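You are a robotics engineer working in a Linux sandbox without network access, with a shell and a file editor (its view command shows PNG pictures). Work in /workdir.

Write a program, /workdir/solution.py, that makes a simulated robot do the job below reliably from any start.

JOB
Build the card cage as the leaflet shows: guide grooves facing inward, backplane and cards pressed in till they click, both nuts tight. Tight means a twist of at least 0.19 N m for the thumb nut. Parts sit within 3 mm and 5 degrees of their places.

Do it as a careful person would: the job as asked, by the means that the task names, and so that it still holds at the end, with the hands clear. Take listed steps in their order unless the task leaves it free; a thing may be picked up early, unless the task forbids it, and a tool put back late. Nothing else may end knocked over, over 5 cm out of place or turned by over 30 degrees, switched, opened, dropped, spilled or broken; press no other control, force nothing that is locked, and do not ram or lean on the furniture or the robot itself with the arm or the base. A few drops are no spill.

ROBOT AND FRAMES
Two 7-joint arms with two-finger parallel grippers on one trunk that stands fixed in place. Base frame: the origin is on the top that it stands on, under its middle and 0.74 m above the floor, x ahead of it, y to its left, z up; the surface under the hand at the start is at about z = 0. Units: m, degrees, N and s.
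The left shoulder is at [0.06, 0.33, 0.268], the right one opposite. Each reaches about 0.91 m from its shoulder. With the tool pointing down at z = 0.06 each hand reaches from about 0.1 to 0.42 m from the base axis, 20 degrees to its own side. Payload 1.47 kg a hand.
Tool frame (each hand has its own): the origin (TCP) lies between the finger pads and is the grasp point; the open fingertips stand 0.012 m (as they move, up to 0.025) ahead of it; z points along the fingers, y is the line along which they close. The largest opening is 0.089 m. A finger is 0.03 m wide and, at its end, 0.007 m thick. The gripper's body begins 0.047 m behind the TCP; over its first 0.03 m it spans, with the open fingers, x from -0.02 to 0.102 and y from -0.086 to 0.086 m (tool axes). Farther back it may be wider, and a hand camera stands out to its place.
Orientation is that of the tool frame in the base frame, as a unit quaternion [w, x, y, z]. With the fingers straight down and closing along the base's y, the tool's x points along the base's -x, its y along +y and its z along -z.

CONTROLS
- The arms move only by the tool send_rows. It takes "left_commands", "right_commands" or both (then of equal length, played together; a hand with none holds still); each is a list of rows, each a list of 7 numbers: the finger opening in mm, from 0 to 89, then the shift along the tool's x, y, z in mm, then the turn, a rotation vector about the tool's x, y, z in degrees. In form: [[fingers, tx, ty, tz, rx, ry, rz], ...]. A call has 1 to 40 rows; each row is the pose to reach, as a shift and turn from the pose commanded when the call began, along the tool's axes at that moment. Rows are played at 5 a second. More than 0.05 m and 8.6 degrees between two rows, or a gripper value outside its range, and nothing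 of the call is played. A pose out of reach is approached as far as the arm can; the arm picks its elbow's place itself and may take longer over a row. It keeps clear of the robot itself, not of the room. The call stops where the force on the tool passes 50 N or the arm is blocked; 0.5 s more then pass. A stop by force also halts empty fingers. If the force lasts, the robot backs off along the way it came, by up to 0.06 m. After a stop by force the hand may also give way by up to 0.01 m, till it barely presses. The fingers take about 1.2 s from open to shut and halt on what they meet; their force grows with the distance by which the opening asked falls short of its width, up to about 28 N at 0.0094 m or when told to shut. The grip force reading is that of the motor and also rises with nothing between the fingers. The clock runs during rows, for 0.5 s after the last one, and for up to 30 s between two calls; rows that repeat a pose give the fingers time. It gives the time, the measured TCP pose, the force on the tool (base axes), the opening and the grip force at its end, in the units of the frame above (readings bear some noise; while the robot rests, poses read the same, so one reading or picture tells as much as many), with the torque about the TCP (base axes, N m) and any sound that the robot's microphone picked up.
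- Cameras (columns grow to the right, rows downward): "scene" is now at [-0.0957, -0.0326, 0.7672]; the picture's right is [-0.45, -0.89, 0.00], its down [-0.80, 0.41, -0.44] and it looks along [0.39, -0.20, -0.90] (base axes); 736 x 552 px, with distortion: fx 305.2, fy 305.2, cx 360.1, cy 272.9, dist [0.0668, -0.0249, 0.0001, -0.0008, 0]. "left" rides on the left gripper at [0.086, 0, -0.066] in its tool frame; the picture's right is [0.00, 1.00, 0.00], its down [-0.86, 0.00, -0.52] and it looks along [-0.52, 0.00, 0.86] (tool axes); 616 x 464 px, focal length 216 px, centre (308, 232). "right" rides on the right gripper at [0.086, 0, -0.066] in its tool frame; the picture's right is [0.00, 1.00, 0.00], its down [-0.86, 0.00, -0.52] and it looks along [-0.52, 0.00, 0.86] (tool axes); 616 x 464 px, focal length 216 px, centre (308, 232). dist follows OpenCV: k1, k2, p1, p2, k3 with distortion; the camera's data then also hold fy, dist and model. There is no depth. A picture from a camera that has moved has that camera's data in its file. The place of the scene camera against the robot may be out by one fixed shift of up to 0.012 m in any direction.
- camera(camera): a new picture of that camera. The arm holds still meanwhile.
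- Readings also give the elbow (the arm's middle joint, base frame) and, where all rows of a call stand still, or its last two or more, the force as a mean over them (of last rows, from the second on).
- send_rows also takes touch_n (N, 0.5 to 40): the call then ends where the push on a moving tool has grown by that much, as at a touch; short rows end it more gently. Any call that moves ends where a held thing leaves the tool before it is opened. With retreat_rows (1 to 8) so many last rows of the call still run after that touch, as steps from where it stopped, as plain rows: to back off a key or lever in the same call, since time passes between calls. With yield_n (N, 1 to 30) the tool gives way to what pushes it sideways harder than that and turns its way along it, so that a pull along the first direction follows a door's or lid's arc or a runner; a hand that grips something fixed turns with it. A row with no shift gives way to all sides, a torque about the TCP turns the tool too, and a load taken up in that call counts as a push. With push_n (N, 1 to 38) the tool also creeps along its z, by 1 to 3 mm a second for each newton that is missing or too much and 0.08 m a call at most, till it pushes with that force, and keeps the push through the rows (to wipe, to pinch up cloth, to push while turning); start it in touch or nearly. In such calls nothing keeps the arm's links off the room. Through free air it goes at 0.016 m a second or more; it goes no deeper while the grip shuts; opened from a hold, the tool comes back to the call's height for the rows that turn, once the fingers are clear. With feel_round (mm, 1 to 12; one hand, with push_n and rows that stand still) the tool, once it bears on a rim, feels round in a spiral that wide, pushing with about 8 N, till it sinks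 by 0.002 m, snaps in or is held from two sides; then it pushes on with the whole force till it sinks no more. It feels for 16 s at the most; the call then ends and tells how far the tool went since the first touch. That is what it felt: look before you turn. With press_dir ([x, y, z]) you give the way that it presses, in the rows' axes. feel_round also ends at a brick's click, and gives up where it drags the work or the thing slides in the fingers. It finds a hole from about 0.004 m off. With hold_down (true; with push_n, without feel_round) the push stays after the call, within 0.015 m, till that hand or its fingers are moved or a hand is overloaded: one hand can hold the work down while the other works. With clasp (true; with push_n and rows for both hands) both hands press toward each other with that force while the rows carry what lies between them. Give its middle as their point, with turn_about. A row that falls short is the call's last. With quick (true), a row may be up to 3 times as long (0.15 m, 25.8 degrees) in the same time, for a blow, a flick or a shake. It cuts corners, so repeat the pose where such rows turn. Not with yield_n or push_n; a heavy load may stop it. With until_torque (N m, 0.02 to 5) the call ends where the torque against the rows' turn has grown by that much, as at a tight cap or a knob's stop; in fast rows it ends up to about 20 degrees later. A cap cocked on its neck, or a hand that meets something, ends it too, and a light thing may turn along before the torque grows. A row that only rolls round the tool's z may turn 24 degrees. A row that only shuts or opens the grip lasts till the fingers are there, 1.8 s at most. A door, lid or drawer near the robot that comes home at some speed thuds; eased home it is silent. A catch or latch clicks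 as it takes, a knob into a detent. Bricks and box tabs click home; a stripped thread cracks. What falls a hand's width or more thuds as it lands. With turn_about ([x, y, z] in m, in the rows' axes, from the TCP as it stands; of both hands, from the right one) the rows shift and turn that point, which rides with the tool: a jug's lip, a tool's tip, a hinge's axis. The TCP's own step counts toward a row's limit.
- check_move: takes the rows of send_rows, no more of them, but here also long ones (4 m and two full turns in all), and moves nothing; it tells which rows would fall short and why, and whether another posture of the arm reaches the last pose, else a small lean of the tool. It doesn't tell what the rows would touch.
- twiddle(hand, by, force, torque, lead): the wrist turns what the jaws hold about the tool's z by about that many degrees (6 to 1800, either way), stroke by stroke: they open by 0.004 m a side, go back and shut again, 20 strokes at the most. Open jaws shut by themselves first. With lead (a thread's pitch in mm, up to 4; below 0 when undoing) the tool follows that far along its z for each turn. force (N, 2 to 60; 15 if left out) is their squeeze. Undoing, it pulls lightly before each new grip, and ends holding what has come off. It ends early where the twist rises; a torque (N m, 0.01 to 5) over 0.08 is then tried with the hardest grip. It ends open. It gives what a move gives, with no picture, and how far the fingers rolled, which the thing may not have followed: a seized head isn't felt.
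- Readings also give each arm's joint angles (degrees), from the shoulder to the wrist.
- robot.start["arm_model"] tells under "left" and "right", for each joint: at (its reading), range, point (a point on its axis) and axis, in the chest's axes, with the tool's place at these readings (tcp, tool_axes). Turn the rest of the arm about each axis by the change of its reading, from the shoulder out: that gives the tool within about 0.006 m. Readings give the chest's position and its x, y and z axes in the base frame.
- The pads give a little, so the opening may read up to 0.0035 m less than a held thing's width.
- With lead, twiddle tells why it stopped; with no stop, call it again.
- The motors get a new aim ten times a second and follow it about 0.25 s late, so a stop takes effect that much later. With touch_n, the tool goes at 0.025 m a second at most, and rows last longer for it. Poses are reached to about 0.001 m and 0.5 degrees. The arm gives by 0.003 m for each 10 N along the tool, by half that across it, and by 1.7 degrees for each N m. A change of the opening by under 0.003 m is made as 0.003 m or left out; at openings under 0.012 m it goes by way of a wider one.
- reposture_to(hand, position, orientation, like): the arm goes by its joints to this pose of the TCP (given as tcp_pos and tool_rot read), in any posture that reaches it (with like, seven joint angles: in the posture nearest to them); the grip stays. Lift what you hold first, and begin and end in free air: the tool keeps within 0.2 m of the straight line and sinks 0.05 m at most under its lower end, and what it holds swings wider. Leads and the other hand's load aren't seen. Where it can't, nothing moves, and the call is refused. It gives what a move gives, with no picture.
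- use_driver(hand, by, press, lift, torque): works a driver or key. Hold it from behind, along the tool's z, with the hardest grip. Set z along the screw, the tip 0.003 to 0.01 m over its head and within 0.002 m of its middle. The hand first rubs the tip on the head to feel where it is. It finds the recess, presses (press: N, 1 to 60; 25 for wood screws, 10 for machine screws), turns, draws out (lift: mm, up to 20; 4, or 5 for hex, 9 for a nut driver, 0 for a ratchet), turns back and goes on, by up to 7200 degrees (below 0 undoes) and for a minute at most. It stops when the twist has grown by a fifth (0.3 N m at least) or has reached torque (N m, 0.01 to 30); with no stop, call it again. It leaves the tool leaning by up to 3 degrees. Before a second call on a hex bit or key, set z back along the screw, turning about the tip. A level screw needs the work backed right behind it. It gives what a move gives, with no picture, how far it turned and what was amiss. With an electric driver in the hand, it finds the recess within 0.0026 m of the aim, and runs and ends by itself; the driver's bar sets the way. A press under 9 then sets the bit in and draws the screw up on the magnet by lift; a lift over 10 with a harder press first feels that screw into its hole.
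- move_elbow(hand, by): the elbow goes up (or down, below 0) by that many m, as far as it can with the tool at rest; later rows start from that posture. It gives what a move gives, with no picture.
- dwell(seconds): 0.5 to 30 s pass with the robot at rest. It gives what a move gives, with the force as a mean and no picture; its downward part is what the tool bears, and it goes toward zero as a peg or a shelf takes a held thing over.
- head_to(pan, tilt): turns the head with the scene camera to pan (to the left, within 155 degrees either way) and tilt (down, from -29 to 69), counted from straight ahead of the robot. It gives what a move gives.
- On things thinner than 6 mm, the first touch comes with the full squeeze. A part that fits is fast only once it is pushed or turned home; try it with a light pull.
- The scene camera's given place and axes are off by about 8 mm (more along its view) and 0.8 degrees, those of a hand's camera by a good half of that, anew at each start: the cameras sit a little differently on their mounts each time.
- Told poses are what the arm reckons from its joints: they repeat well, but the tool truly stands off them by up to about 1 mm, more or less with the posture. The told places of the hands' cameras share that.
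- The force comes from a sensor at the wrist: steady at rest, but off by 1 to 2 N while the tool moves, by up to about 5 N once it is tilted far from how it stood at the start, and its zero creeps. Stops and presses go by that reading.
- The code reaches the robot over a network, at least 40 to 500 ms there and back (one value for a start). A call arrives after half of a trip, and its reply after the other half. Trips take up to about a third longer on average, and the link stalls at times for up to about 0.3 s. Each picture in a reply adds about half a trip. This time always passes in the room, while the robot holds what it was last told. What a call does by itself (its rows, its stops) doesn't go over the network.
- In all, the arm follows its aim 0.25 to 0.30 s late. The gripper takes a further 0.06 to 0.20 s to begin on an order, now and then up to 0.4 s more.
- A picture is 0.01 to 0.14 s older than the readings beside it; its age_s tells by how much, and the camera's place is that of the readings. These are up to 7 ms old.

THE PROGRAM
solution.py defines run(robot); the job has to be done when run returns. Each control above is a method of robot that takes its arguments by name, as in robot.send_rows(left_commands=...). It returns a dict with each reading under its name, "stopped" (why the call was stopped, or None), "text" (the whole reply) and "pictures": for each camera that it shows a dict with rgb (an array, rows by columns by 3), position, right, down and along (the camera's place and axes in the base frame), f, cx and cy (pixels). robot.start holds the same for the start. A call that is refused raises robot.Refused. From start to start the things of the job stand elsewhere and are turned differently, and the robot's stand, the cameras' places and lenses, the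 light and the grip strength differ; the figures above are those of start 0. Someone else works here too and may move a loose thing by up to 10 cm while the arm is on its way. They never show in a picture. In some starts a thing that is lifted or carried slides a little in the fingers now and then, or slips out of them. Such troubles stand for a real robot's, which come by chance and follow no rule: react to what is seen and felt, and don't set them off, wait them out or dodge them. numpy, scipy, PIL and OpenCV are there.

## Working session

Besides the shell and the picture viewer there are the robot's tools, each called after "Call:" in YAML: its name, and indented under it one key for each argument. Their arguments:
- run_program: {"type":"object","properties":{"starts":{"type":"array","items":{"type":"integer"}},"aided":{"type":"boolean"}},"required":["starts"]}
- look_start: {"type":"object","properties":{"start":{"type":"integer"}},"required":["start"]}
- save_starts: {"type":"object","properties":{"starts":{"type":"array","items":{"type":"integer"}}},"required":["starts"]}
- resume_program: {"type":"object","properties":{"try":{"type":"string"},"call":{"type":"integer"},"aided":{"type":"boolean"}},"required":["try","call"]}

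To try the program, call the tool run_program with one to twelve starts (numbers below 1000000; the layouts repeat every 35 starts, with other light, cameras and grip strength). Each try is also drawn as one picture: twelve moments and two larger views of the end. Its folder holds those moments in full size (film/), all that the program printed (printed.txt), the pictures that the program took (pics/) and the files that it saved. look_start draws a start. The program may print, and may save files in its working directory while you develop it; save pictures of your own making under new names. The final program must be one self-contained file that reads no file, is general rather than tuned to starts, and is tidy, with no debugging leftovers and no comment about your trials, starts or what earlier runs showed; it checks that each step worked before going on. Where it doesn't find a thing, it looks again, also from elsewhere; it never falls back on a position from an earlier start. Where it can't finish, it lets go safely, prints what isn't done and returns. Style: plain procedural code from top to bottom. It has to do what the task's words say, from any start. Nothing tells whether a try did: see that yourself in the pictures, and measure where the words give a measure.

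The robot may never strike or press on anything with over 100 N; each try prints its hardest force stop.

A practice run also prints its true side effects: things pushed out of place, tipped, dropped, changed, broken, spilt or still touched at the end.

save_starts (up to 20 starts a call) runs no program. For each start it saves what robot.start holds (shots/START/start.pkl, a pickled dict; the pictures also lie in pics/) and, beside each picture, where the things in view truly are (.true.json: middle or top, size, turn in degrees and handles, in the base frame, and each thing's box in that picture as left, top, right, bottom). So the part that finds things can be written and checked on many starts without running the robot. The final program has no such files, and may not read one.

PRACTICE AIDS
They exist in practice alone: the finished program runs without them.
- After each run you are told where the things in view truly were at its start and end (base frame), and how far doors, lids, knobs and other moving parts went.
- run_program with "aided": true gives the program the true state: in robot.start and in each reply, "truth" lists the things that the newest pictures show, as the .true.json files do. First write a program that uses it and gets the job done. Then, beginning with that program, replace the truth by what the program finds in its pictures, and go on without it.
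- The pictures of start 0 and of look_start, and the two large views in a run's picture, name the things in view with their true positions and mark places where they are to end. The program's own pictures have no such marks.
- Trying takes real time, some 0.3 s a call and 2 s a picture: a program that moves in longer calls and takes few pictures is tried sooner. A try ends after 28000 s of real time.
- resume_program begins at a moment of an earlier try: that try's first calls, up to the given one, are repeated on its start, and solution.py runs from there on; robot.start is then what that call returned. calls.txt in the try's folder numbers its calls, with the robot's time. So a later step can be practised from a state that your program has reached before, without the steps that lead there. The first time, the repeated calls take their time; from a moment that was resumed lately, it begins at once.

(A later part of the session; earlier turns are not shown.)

```bash
cd /workdir && sed -n 1,600p solution.py
```

```text
import cv2
import numpy as np
from scipy.optimize import linear_sum_assignment
from scipy.spatial.transform import Rotation

HANDS = ('left', 'right')


# ---------------------------------------------------------------- frames (mm, degrees, 4 x 4 poses)

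def pose(x=0.0, y=0.0, z=0.0, rx=0.0, ry=0.0, rz=0.0):
    """The pose with this shift and this rotation vector."""
    T = np.eye(4)
    T[:3, :3] = cv2.Rodrigues(np.radians([rx, ry, rz], dtype=float))[0]
    T[:3, 3] = x, y, z
    return T


def twist(T):
    """Shift and rotation vector of a pose: the inverse of pose()."""
    return np.r_[T[:3, 3], np.degrees(Rotation.from_matrix(T[:3, :3]).as_rotvec())]


def inv(T):
    U = np.eye(4)
    U[:3, :3] = T[:3, :3].T
    U[:3, 3] = -T[:3, :3].T @ T[:3, 3]
    return U


def carry(T, points):
    return np.asarray(points, float) @ T[:3, :3].T + T[:3, 3]


def moved(T, shift):
    """The pose shifted along the base axes."""
    U = T.copy()
    U[:3, 3] += shift
    return U


def wrap(angle):
    return (angle + 180.0) % 360.0 - 180.0


def yaw_of(T):
    return np.degrees(np.arctan2(T[1, 0] - T[0, 1], T[0, 0] + T[1, 1]))


def flat(T):
    """The level pose on the bench right under this one."""
    return pose(*T[:2, 3], 0, rz=yaw_of(T))


def unit(v):
    return v / (np.linalg.norm(v, axis=-1, keepdims=True) + 1e-12)


def downward(x, y, z, heading, lean=0.0):
    """Tool pointing down, its camera looking toward the heading; lean swings the fingers toward it."""
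    return pose(x, y, z, rz=heading) @ pose(ry=180.0 - lean)


# ---------------------------------------------------------------- shapes
# A shape has edges, which are fitted to pictures; boxes, which hide edges and must not be run into; and spots
# of colour, by which it is found. An edge is (start, end, normal of its face, shade, radius): shade +1 or -1
# tells that its face is the brighter (in red) or the darker side; with a radius it is a flank of a rod about that line.

def polygon(corners, shade=0):
    corners = np.array(corners, float)
    normal = unit(np.cross(corners, np.roll(corners, -1, 0)).sum(0))
    return [(a, b, normal, shade, 0.0) for a, b in zip(corners, np.roll(corners, -1, 0))]


def patch(axis, side, level, u0, u1, v0, v1, shade=0):
    """A rectangle square to an axis and facing to one side of it."""
    corners = [np.roll([level, u, v], axis) for u, v in ((u0, v0), (u1, v0), (u1, v1), (u0, v1))]
    return polygon(corners[::side], shade)


def lid(x, y, z, width, depth, shade=0):
    return patch(2, 1, z, x - width / 2, x + width / 2, y - depth / 2, y + depth / 2, shade)


def disc(x, y, z, radius, shade=0, side=1):
    angles = side * np.linspace(0, 2 * np.pi, 17)[:-1]
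    return polygon([(x + 1.02 * radius * np.cos(a), y + 1.02 * radius * np.sin(a), z) for a in angles], shade)


def rod(x, y, z0, z1, radius, shade=0):
    return [(np.array([x, y, z0]), np.array([x, y, z1]), np.zeros(3), shade * s, radius * s) for s in (1, -1)]


def box(x, y, z0, z1, width, depth):
    return np.array([[x - width / 2, y - depth / 2, z0], [x + width / 2, y + depth / 2, z1]])


def outline(block, shade=0):
    """The edges of a box, each to be used only where it stands against the background."""
    edges = []
    for axis in range(3):
        u, v = (axis + 1) % 3, (axis + 2) % 3
        for side, level in ((-1, block[0, axis]), (1, block[1, axis])):
            edges += [edge[:4] + (np.nan,) for edge in patch(axis, side, level, *block[:, u], *block[:, v], shade)]
    return edges


def spots(colour, z, xs, ys):
    return colour, z, np.array([(x, y) for x in xs for y in ys], float)


def surround(width, depth, colour='mat'):
    """Spots round a footprint."""
    xs, ys = np.linspace(-width / 2, width / 2, 9), np.linspace(-depth / 2, depth / 2, 5)
    return colour, 3, np.array([(x, y) for x in xs for y in ys if x in xs[[0, -1]] or y in ys[[0, -1]]])


def shape(edges, boxes, colours=(), step=2.5):
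    rows = []
    for a, b, normal, shade, radius in edges:
        count = max(1, int(np.linalg.norm(b - a) / step + 0.37))
        rows += [np.r_[a + (b - a) * (k + 0.5) / count, unit(b - a), normal, shade, radius] for k in range(count)]
    return {'edges': np.array(rows).reshape(-1, 11), 'boxes': np.reshape(boxes, (-1, 2, 3)), 'colours': colours}


# ---------------------------------------------------------------- the things of the kit
# Each has its origin under its middle. The front of the cage, with the colour marks, is toward -y.

COLOURS = ('red', 'green', 'blue', 'yellow')
SLOTS = (-60, -20, 20, 60)
RACK_SLOTS = (-66, -22, 22, 66)
CONNECTORS = ((-16, 38), (-6, 34), (9, 36), (19, 30))
STUDS = ((-104, 30), (104, 30))


def cage_shape():
    floor = box(0, 0, 0, 6.4, 230, 135.2)
    edges, boxes = [edge for edge in lid(0, 0, 6.4, 224, 135.2) if edge[0][1] == edge[1][1]], [floor]
    for x, y in ((0, 0), (84, 20), (-84, 20), (40, 28), (40, -28), (-40, 28), (-40, -28)):
        edges += disc(x, y, 14, 4, 1)
    for x in SLOTS:
        for y in (-52, 52):
            edges += lid(x, y, 28.5, 20, 18, 1) + lid(x, y, 27, 15, 13, -1)
            boxes.append(box(x, y, 6.4, 26.5, 20, 18))
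    for x, y in STUDS:
        side = np.sign(x)
        wall, post = box(113.6 * side, 0, 0, 82.5, 2.8, 135.2), box(x, y, 6.4, 101.3, 14, 14)
        edges += outline(wall) + lid(x, y, 101.3, 14, 14) + rod(x, y, 105, 125, 3, 1) + disc(x, y, 128, 2.4, 1)
        for vent in range(-50, 11, 10):
            edges += patch(0, -side, 112.2 * side, vent - 2, vent + 2, 29.5, 69, -1)
            edges += patch(0, side, 115 * side, vent - 2, vent + 2, 29.5, 69, -1)
        boxes += [wall, post, box(x, y, 101.3, 127, 4, 4)]
    return shape(edges, boxes, [spots('steel', 3, range(-70, 71, 20), (-16, 16)), spots('black', 26, SLOTS, (-52, 52)),
                                spots('steel', 26, (-40, 0, 40), (-50, 50)), surround(270, 190)])


def board_shape():
    plate = box(0, 0, 0, 2, 184, 78)
    edges, boxes = outline(plate, -1) + disc(84, -20, 2, 3.2) + disc(-84, -20, 2, 3.2), [plate]
    for x, (y, length) in zip(SLOTS, CONNECTORS):
        boxes.append(box(x, y, 2, 15.3, 12, length))
        edges += outline(boxes[-1], 1) + lid(x, y, 13.8, 2.4, length - 5.4, -1) + lid(x + 12, -34, 2.4, 7.3, 7.3, 1)
    light = np.array([(x + dx, y + dy) for x, (y, _) in zip(SLOTS, CONNECTORS) for dx in (-3, 3) for dy in (-10, 0, 10)])
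    return shape(edges, boxes, [spots('black', 3, (-84, -40, 0, 40, 84), (-22, 0, 22)), ('white', 13, light),
                                surround(210, 104)])


def holder_shape():
    plate = box(0, 0, 0, 4, 190, 80)
    boxes = [plate] + [box(x, y, 4, 15.5, 20, 18) for x in SLOTS for y in (-26, 26)]
    return shape(outline(plate, -1) + disc(89, 0, 4.5, 2.8, 1) + disc(-89, 0, 4.5, 2.8, 1), boxes,
                 [spots('black', 3, range(-80, 81, 20), (-30, 0, 30)), spots('white', 88, SLOTS, (-26, 26)),
                  surround(220, 110)])


def guide_shape():
    body = box(0, 0, 0, 88, 14, 12)
    top = [(x, y, 88) for x, y in ((-7, -6), (-3.9, -6), (-3.9, -1), (3.9, -1), (3.9, -6), (7, -6), (7, 6), (-7, 6))]
    flanks = [edge for edge in outline(body, 1) if min(edge[0][2], edge[1][2]) < 88]
    colours = [spots('white', 86, (-3, 3), (-3, 3)), spots('white', 45, (0,), (0,)), surround(50, 50, 'not white')]
    return shape(flanks + polygon(top), [body], colours, step=2.0)


def groove_shape():
    """The groove of a guide alone: it faces -y and flares at the top."""
    face = [(x, -6, z) for x, z in ((3.9, 88), (1.2, 81), (1.2, 0), (-1.2, 0), (-1.2, 81), (-3.9, 88))]
    edges = [(a, b, np.array([0, -1, 0]), 1, 0.0) for a, b, *_ in polygon(face)[:-1] if a[2] != b[2]]
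    for z, half, side in ((88, 3.9, 1), (0, 1.2, -1)):
        notch = [(x, y, z) for x, y in ((-half, -6), (-half, -1), (half, -1), (half, -6))]
        edges += [(a, b, np.array([0, 0, side]), 0, 0.0) for a, b, *_ in polygon(notch)[:-1]]
    return shape(edges, [box(0, 0, 0, 88, 14, 12)], step=1.0)


def rack_shape():
    plate = box(0, 0, 0, 4, 203, 117)
    boxes = [plate] + [box(x, 0, 4, 28, 9, 107) for x in RACK_SLOTS]
    return shape(outline(plate, -1) + disc(96, 0, 4.5, 2.8, 1) + disc(-96, 0, 4.5, 2.8, 1), boxes,
                 [spots('vivid', 99, RACK_SLOTS, (-10, 0, 10)), spots('vivid', 88, RACK_SLOTS, (-40,)),
                  spots('steel', 88, RACK_SLOTS, (34, 42)), surround(240, 150)])


def card_shape(y, length):
    boxes = [box(0, 0, 9, 78.5, 1.6, 100), box(0, 0, 78.5, 81.4, 19.5, 107), box(0, 0, 81.4, 97, 12.4, 33.5)]
    tab = [edge for edge in outline(box(0, y, 0, 9, 1.6, length - 5.6)) if min(edge[0][2], edge[1][2]) < 9]
    return shape(outline(boxes[0]) + outline(boxes[1]) + outline(boxes[2]) + lid(0, -40, 81.4, 14, 16) + tab, boxes, step=2.0)


def bar_shape():
    body = box(0, 0, 0, 12, 16, 228)
    return shape(outline(body, -1) + disc(0, 104, 12, 3.7) + disc(0, -104, 12, 3.7), [body],
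                 [spots('black', 13, (0,), range(-90, 91, 10)), spots('mat', 3, (-26, 26), range(-100, 101, 20)),
                  spots('black', 13, (-4, 0, 4), (-110, -96, 96, 110)), spots('mat', 13, (-8, 0, 8), (-128, 128))])


def nut_shape():
    """A knurled wheel with a boss under it."""
    top = disc(0, 0, 14, 12.5) + disc(0, 0, 14, 3.25, -1)
    underside = disc(0, 0, 4, 12.5, 0, -1) + disc(0, 0, 0, 7, 0, -1) + disc(0, 0, 0, 3.25, -1, -1)
    return shape(top + underside + rod(0, 0, 4, 13, 12.5) + rod(0, 0, 0, 4, 7),
                 [box(0, 0, 4.2, 13.8, 17, 17), box(0, 0, 0.2, 4.2, 10, 10)],
                 [spots('yellow', 13, (-5, 5), (-5, 5)), surround(50, 50)], step=1.5)


def easel_shape():
    """The foot of the leaflet, from the middle of its front edge."""
    foot = box(0, 94, 0, 5, 420, 188)
    ends = [spots(colour, 3, [side * x], (6, 12)) for side in (1, -1) for colour, x in (('white', 200), ('mat', 226))]
    return shape(outline(foot), [foot],
                 [spots('white', 3, range(-190, 191, 20), (12,)), spots('mat', 3, range(-190, 191, 20), (-14,))] + ends)


def sheet_shape():
    sheet = box(0, 150, -3, 0, 420, 300)
    return shape(outline(sheet), [sheet], step=5.0)


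def round_boxes(z0, z1, radius):
    return [box(0, 0, z0, z1, a * radius, b * radius) for a, b in ((2, 0.7), (1.55, 1.55), (0.7, 2))]


def fingers_shape(gap):
    """The finger pads as they show in a picture, in the tool frame."""
    tip = fingertip(gap) - 0.9
    pads = [box(0, side * (gap / 2 + 3.5), tip - 35, tip, 29.4, 6.6) for side in (1, -1)]
    edges = [(a, b, *rest) for pad in pads for a, b, *rest in outline(pad, -1)
             if min(a[2], b[2]) == tip or (a[2] != b[2] and a[0] < 0)]
    return shape(edges, pads, step=1.0)


def gripper_boxes(gap):
    """Camera, body, upper links, and for each finger its pad, knuckle and lower link, in the tool frame."""
    tip, half = fingertip(gap), gap / 2
    boxes = [box(70, 0, -100, -47, 64, 44), box(0, 0, -280, -47, 76, 104), box(0, 0, -77, -40, 36, 104 + 0.76 * gap)]
    for side in (1, -1):
        boxes += [box(0, side * (half + 3.5), tip - 37, tip, 30, 7), box(0, side * (half + 10), tip - 55, tip - 30, 32, 20),
                  box(0, side * (half + 19), tip - 72, tip - 50, 32, 30)]
    return np.array(boxes)


# ---------------------------------------------------------------- the arms

SHOULDER = {'left': np.array([60.0, 330.0, 268.0]), 'right': np.array([60.0, -330.0, 268.0])}
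MIRROR = {'left': np.array([-1, 1, -1, 1, -1, 1, -1]), 'right': np.ones(7)}
UPPER_ARM, FOREARM, WRIST = np.array([52.5, 0, 293]), np.array([-77.5, 0, 342.5]), np.array([-76, 0, 246.8])
JOINT_RANGE = np.array([[-150, -108, -100, 34, -85, -60, -166], [150, 115, 100, 179.8, 85, 150, 166]])


def turns(axis, angles):
    """Rotation matrices about the y (1) or z (2) axis; the angles are in radians."""
    R = np.zeros(np.shape(angles) + (3, 3))
    u, v = (axis + 1) % 3, (axis + 2) % 3
    R[..., axis, axis] = 1
    R[..., u, u] = R[..., v, v] = np.cos(angles)
    R[..., v, u] = np.sin(angles)
    R[..., u, v] = -np.sin(angles)
    return R


def tool_at(hand, joints):
    q = np.radians(joints * MIRROR[hand])
    upper = turns(2, q[0]) @ turns(1, q[1]) @ turns(2, q[2])
    fore = upper @ turns(1, q[3])
    wrist = fore @ turns(2, q[4]) @ turns(1, q[5])
    T = np.eye(4)
    T[:3, :3] = wrist @ turns(2, q[6] + np.pi)
    T[:3, 3] = SHOULDER[hand] + upper @ UPPER_ARM + fore @ FOREARM + wrist @ WRIST
    return T


def postures(hand, T, rolls):
    """The joint angles that give the pose for each angle of the last joint, and how awkward each is."""
    wrist = T[:3, :3] @ turns(2, -np.radians(rolls) - np.pi)
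    span = T[:3, 3] - wrist @ WRIST - SHOULDER[hand]
    a, b = np.linalg.norm(UPPER_ARM), np.linalg.norm(FOREARM)
    with np.errstate(invalid='ignore', divide='ignore'):
        q4 = np.arccos(((span ** 2).sum(1) - a * a - b * b) / (2 * a * b))
        q4 += np.arcsin(UPPER_ARM[0] / a) - np.arcsin(FOREARM[0] / b)
        bent = turns(1, -q4) @ UPPER_ARM + FOREARM
        seen = np.einsum('nij,ni->nj', wrist, span)
        q5 = np.arcsin(-seen[:, 1] / bent[:, 0])
    q6 = np.arctan2(bent[:, 0] * np.cos(q5), bent[:, 2]) - np.arctan2(seen[:, 0], seen[:, 2])
    upper = wrist @ turns(1, -q6) @ turns(2, -q5) @ turns(1, -q4)
    side = np.where(upper[:, 2, 0] > 0, -1, 1)
    q1 = np.arctan2(side * upper[:, 1, 2], side * upper[:, 0, 2])
    q2 = side * np.arccos(np.clip(upper[:, 2, 2], -1, 1))
    q3 = np.arctan2(side * upper[:, 2, 1], -side * upper[:, 2, 0])
    q = np.c_[wrap(np.degrees(np.c_[q1, q2, q3, q4, q5, q6])), rolls]
    fine = ((q >= JOINT_RANGE[0]) & (q <= JOINT_RANGE[1])).all(1)
    return q * MIRROR[hand], np.where(fine, abs(q[:, 2]) + 0.5 * abs(q[:, 4]), np.inf)


def posture(hand, T):
    """The elbow-up posture that holds the tool at the pose, or None."""
    rolls = np.arange(JOINT_RANGE[0, 6], JOINT_RANGE[1, 6] + 1, 2.0)
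    q, awkward = postures(hand, T, rolls)
    if np.isfinite(awkward.min()):
        q, awkward = postures(hand, T, rolls[awkward.argmin()] + np.linspace(-2, 2, 81))
    return q[awkward.argmin()] if awkward.min() < 100 else None


def bearing(hand, T):
    """Distance and direction of a pose from the arm's own column."""
    x, y = T[:2, 3] - SHOULDER[hand][:2]
    return np.hypot(x, y), np.degrees(np.arctan2(y, x))


def upright(hand, distance, direction, height, roll=0.0):
    """Tool down at that distance and direction from the column; with no roll the camera looks at the column."""
    x, y = SHOULDER[hand][:2] + distance * np.array([np.cos(np.radians(direction)), np.sin(np.radians(direction))])
    return downward(x, y, height, direction + 180 + roll)


def fingertip(gap):
    """How far the fingertips stand ahead of the tool's origin."""
    return np.sqrt(55.0 ** 2 - (gap / 2 - 8.95) ** 2) - 30.04


# ---------------------------------------------------------------- what is known of the room
# Each thing has a shape and a pose; the pose counts from what it rides on: the bench (None), a thing or a hand.

state = {}
things = {}


def put(name, T, base=None):
    """Notes that the thing is at this pose of the base frame and from now on rides on the base."""
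    things[name].update(base=base, pose=inv(where(base)) @ T)


def where(name):
    if name is None:
        return np.eye(4)
    if name in HANDS:
        return state['tool'][name]
    return where(things[name]['base']) @ things[name]['pose']


def family(name):
    """The thing and all that rides on it."""
    return [name] + [member for other in things if things[other]['base'] == name for member in family(other)]


def blocks(T, boxes):
    """Boxes given in a frame, as the poses of their middles and their half sizes."""
    frames = np.repeat(T[None], len(boxes), 0)
    frames[:, :3, 3] = carry(T, boxes.mean(1))
    return frames, (boxes[:, 1] - boxes[:, 0]) / 2


def joined(parts):
    parts = list(parts) + [(np.zeros((0, 4, 4)), np.zeros((0, 3)))]
    return np.concatenate([part[0] for part in parts]), np.concatenate([part[1] for part in parts])


def solids(names):
    return joined(blocks(where(name), things[name]['shape']['boxes']) for name in names)


def overlap(ours, theirs, margin):
    """Whether any of our blocks comes nearer than the margin to any of theirs (by separating axes)."""
    (A, a), (B, b) = ours, theirs
    span = B[None, :, :3, 3] - A[:, None, :3, 3]
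    extent = np.einsum('nij,nj->ni', abs(A[:, :3, :3]), a)[:, None] + np.einsum('nij,nj->ni', abs(B[:, :3, :3]), b)
    i, j = np.nonzero((abs(span) < extent + margin).all(2))
    U, V = A[i, :3, :3].transpose(0, 2, 1), B[j, :3, :3].transpose(0, 2, 1)
    axes = np.concatenate([U, V, unit(np.cross(U[:, :, None], V[:, None] + 1e-6)).reshape(-1, 9, 3)], 1)
    gaps = abs(np.einsum('nki,ni->nk', axes, span[i, j]))
    for W, half in ((U, a[i]), (V, b[j])):
        gaps -= np.einsum('nkm,nm->nk', abs(np.einsum('nki,nmi->nkm', axes, W)), half)
    return bool((gaps.max(1) < margin).any())


# ---------------------------------------------------------------- pictures

MOUNT = pose(86.45, 0, -66.1, ry=-31.147) @ pose(rz=90)


def slopes_of(rgb):
    smooth = cv2.GaussianBlur(rgb.astype(np.float32), (0, 0), 0.6)
    return [cv2.Scharr(smooth, -1, dx, 1 - dx, scale=1 / 32) for dx in (1, 0)]


def make_view(hand, picture, gap):
    camera = np.eye(4)
    camera[:3, :3] = Rotation.from_matrix(np.array([picture[k] for k in ('right', 'down', 'along')]).T).as_matrix()
    camera[:3, 3] = np.array(picture['position']) * 1000
    return {'hand': hand, 'told': camera, 'gap': gap, 'rgb': picture['rgb'], 'slopes': slopes_of(picture['rgb']),
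            'f': picture['f'], 'centre': np.array([picture['cx'], picture['cy']]) - 0.5}


def eye(view):
    """The camera's true pose, from how it was found to sit on the tool."""
    return view['tool'] @ state['mount'][view['hand']]


def project(view, X):
    return X[..., :2] / np.maximum(X[..., 2:], 1.0) * view['f'] + view['centre']


def in_picture(view, pixels, margin):
    return (pixels > margin).all(-1) & (pixels < np.array(view['rgb'].shape[1::-1]) - 1 - margin).all(-1)


def hidden(origin, points, frames, halves):
    """Which sight lines from the origin to the points pass through one of the blocks."""
    start = np.einsum('bi,bij->bj', origin - frames[:, :3, 3], frames[:, :3, :3]).astype(np.float32)
    near, far = 0.0, 1.0
    for k in range(3):
        ray = ((points - origin) @ frames[:, :3, k].T).astype(np.float32) + 1e-6
        a, b = (-halves[:, k] - start[:, k]).astype(np.float32) / ray, (halves[:, k] - start[:, k]).astype(np.float32) / ray
        near, far = np.maximum(near, np.minimum(a, b)), np.minimum(far, np.maximum(a, b))
    return (near < far).any(1)


def visible_edges(name, view):
    """The edge samples of a thing and its riders that the view should show, in the thing's frame."""
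    members, T, origin = family(name), where(name), eye(view)[:3, 3]
    rows = []
    for member in members:
        U, edges = where(member), things[member]['shape']['edges']
        rows.append(np.c_[carry(U, edges[:, :3]), edges[:, 3:6] @ U[:3, :3].T, edges[:, 6:9] @ U[:3, :3].T, edges[:, 9:]])
    point, along, normal, shade, radius = np.split(np.concatenate(rows), [3, 6, 9, 10], axis=1)
    sight = unit(origin - point)
    point = point + np.nan_to_num(radius) * unit(np.cross(along, sight))
    seen = ((normal * sight).sum(1) > 0.1) | ~normal.any(1)
    seen &= ~np.isnan(radius[:, 0]) | ((np.cross(along, normal) * sight).sum(1) < 0.1)
    seen &= (abs((along * sight).sum(1)) < 0.97) & in_picture(view, project(view, carry(inv(eye(view)), point)), 4)
    seen = np.flatnonzero(seen & ((point - origin) @ eye(view)[:3, 2] > 25))
    own, others = solids(members), solids(other for other in things if other not in members)
    screens = [(own[0], own[1] - 0.2)]
    if name != 'fingers':
        screens += [(others[0], others[1] + 1.0), blocks(view['tool'], gripper_boxes(view['gap'])[1:])]
    seen = seen[~hidden(origin, point[seen] + 1.5 * sight[seen], *joined(screens))]
    return carry(inv(T), point[seen]), along[seen] @ T[:3, :3], shade[seen, 0]


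def trace(view, T, samples, reach):
    """Looks across each sample for edges in the picture.

    Returns their weights and offsets (pixels), and how the offsets change with the thing's and the camera's pose.
    """
    point, along, shade = samples
    U = inv(eye(view)) @ T
    X = carry(U, point)
    pixel = project(view, X)
    tangent = unit(project(view, X + along @ U[:3, :3].T) - pixel)
    across = np.c_[tangent[:, 1], -tangent[:, 0]]
    steps = np.arange(-2 * reach - 1, 2 * reach + 2) / 2
    at = (pixel[:, None] + steps[:, None] * across[:, None]).astype(np.float32)
    gx, gy = (cv2.remap(slope, at, None, cv2.INTER_CUBIC) for slope in view['slopes'])
    rise = gx * across[:, None, :1] + gy * across[:, None, 1:]
    strength = np.sqrt((rise ** 2).mean(2))
    a, b, c = strength[:, :-2], strength[:, 1:-1], strength[:, 2:]
    lighter = np.where(shade[:, None] > 0, rise[..., 0], rise.sum(2))
    square = ((rise ** 2).sum(2) > 0.8 * (gx ** 2 + gy ** 2).sum(2)) & (lighter * shade[:, None] >= 0)
    weight = np.where((b >= a) & (b > c) & (b > 2) & square[:, 1:-1], b / (b + 5), 0)
    offset = steps[1:-1] + 0.25 * (a - c) / np.minimum(a - 2 * b + c, -1e-3)
    g = np.c_[across * view['f'], -(across * (pixel - view['centre'])).sum(1)] / X[:, 2:]
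    h = g @ U[:3, :3]
    return weight, offset, np.c_[h, np.radians(np.cross(point, h))], -np.c_[g, np.radians(np.cross(X, g))]


def fit(pairs, spreads, mount_spread=(0,) * 6, search=True):
    """Moves things, and the camera on its mount, till their edges lie on those in the pictures.

    pairs lists (thing, view); spreads gives for each thing how unsure its six freedoms are, in its own axes.
    Returns the share of the edge samples that were matched.
    """
    names, hand = list(spreads), pairs[0][1]['hand']
    spread = np.r_[np.ravel([spreads[name] for name in names]), mount_spread] + 1e-4
    total, chance = np.zeros(len(spread)), np.random.default_rng(0)
    for stage, width in enumerate((1.0, 0.35) * search + (0, 0, 0, 0)):
        if stage in (0, 2):
            samples = [visible_edges(name, view) for name, view in pairs]
        weights, offsets, slopes, reach = [], [], [], 24 if width else 4
        for (name, view), some in zip(pairs, samples):
            if len(some[0]):
                weight, offset, by_thing, by_mount = trace(view, where(name), some, reach)
                slope = np.zeros((len(weight), len(spread)))
                slope[:, 6 * names.index(name):][:, :6], slope[:, -6:] = by_thing, by_mount
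                weights.append(weight), offsets.append(offset), slopes.append(slope)
        if sum(map(len, weights)) < 12:
            return 0.0
        weight, offset, slope = np.concatenate(weights), np.concatenate(offsets), np.concatenate(slopes)
        if width:
            step = best_shift(weight, slope, spread * width, chance)
        else:
            scale = (1.5, 1.0, 0.7, 0.6)[stage - 2 * search]
            weight = weight / (1 + (offset / scale) ** 2) ** 2
            nearest = np.arange(len(weight)), weight.argmax(1)
            weight, offset = weight[nearest], offset[nearest]
            normal = slope.T @ (slope * weight[:, None]) + np.diag(spread ** -2)
            step = np.linalg.solve(normal, slope.T @ (weight * offset) - total / spread ** 2)
        total += step
        for k, name in enumerate(names):
            things[name]['pose'] = things[name]['pose'] @ pose(*step[6 * k:6 * k + 6])
        state['mount'][hand] = state['mount'][hand] @ pose(*step[-6:])
    return float(np.mean((weight > 0) & (abs(offset - slope @ step) < 0.9)))


def best_shift(weight, slope, spread, chance):
    """Of many random changes of pose, the one that lays most samples on edges."""
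    some = chance.permutation(len(weight))[:600]
    weight, slope = weight[some], slope[some]
    shifts = chance.normal(size=(3000, len(spread))) * spread * chance.uniform(0.3, 1.3, (3000, 1))
    blur = 1.2 + 0.3 * np.sqrt((slope ** 2 @ spread ** 2).mean())
    cells = np.arange(weight.shape[1])
    merit = np.minimum(weight @ np.exp(-0.5 * ((cells[:, None] - cells) / blur) ** 2), 0.8)
    cell = np.clip(np.rint(2 * shifts @ slope.T).astype(int) + len(cells) // 2, 0, len(cells) - 1)
    return shifts[merit[np.arange(len(some)), cell].sum(1).argmax()]


# ---------------------------------------------------------------- finding things by their colours
# Ranges of brightness, warmth and greenness, as logarithms against the colour of the mat.

PAINT = {'mat': ((-0.6, -0.14, -0.08), (0.35, 0.15, 0.08)), 'black': ((-4, -0.1, -0.2), (-0.55, 0.8, 0.12)),
         'steel': ((-0.7, 0.18, -0.1), (0.7, 0.52, 0.06)), 'white': ((-0.1, 0.3, -0.1), (1.2, 0.8, 0.1)),
         'red': ((-1.0, 0.9, -1.5), (0.5, 4, -0.2)), 'green': ((-0.9, -0.3, 0.25), (0.4, 0.6, 1.5)),
         'blue': ((-0.8, -2.5, -0.4), (0.5, -0.25, 0.1)), 'yellow': ((-0.7, 0.85, 0.08), (0.7, 4, 1.2))}
CELL = 4.0
MAP_CORNER, MAP_SIZE = np.array([-200, -1000]), (290, 500)
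CORNERS = np.array([(x, y, z) for x in (-1, 1) for y in (-1, 1) for z in (-1, 1)], float)


def painted(view, colour):
    """Where the picture has that colour, as ones and zeros."""
    if colour.startswith('not '):
        return 1 - painted(view, colour[4:])
    if 'tones' not in view:
        rgb = cv2.GaussianBlur(view['rgb'].astype(np.float32), (0, 0), 0.7) + 6
        upper = rgb[:260:4, ::4].reshape(-1, 3)
        blueness = upper[:, 2] / upper[:, 0]
        low, high = np.percentile(blueness, [78, 95])
        r, g, b = cv2.split(np.log(rgb / np.median(upper[(blueness >= low) & (blueness <= high)], 0)))
        view['tones'] = cv2.merge([(r + g + b) / 3, r - b, g - (r + b) / 2])
    ranges = [PAINT[c] for c in (COLOURS if colour == 'vivid' else [colour])]
    return np.max([cv2.inRange(view['tones'], np.array(low), np.array(high)) for low, high in ranges], 0) / np.float32(255)


def outlook(view, screens):
    """How well each pixel shows the bench: best straight down, not at all behind the gripper or the screens."""
    E = eye(view)
    rows, columns = np.indices(view['rgb'].shape[:2], np.float32)
    x, y = (columns - view['centre'][0]) / view['f'], (rows - view['centre'][1]) / view['f']
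    steep = -(E[2, 0] * x + E[2, 1] * y + E[2, 2]) / np.sqrt(1 + x * x + y * y)
    weight = (np.maximum(steep, 0) ** 2 * (400 / E[2, 3]) ** 2).astype(np.float32)
    for frame, half in zip(*joined([screens, blocks(view['tool'], gripper_boxes(view['gap'])[1:])])):
        X = carry(inv(E) @ frame, CORNERS * half)
        cuts = [a + (b - a) * (10 - a[2]) / (b[2] - a[2]) for a in X[X[:, 2] < 10] for b in X[X[:, 2] > 10]]
        if (X[:, 2] > 10).any():
            pixels = project(view, np.array([*X[X[:, 2] > 10], *cuts]))
            cv2.fillConvexPoly(weight, cv2.convexHull(np.rint(pixels).astype(np.int32)), 0)
    return weight


def colour_maps(views, wanted, corner, size, screens):
    """Plans of the bench, one for each (colour, height): the share of the views that show the colour there."""
    shown, seen = np.full((2, len(wanted), size[1], size[0]), 0.03, np.float32)
    shown *= 0.2
    for view in views:
        weight, U = outlook(view, screens), inv(eye(view))
        K = np.array([[view['f'], 0, view['centre'][0]], [0, view['f'], view['centre'][1]], [0, 0, 1]])
        for k, (colour, z) in enumerate(wanted):
            H = K @ U[:3] @ np.array([[CELL, 0, corner[0]], [0, CELL, corner[1]], [0, 0, z], [0, 0, 1]])
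            for total, picture in ((shown[k], weight * painted(view, colour)), (seen[k], weight)):
                total += cv2.warpPerspective(picture, H, tuple(size), flags=cv2.INTER_LINEAR | cv2.WARP_INVERSE_MAP)
    return shown / seen


def likely_places(name, views, middle, reach, ignored=()):
    """The free poses on the bench, within reach (x, y) of the middle, at which the thing's colours fit best."""
    groups = things[name]['shape']['colours']
    frames, halves = solids(other for other in things if other not in (*family(name), *ignored))
    border = int(max(np.linalg.norm(points, axis=1).max() for _, _, points in groups) / CELL) + 2
    half = np.ceil(np.array(reach) / CELL).astype(int)
    corner = np.array(middle) - (half + border) * CELL
    maps = colour_maps(views, [group[:2] for group in groups], corner, 2 * (half + border) + 1, (frames, halves + 4))
    yaws = np.arange(0, things[name]['symmetry'], 5.0)
    score = np.ones((len(yaws), 2 * half[1] + 1, 2 * half[0] + 1), np.float32)
    for chart, (_, _, points) in zip(maps, groups):
```

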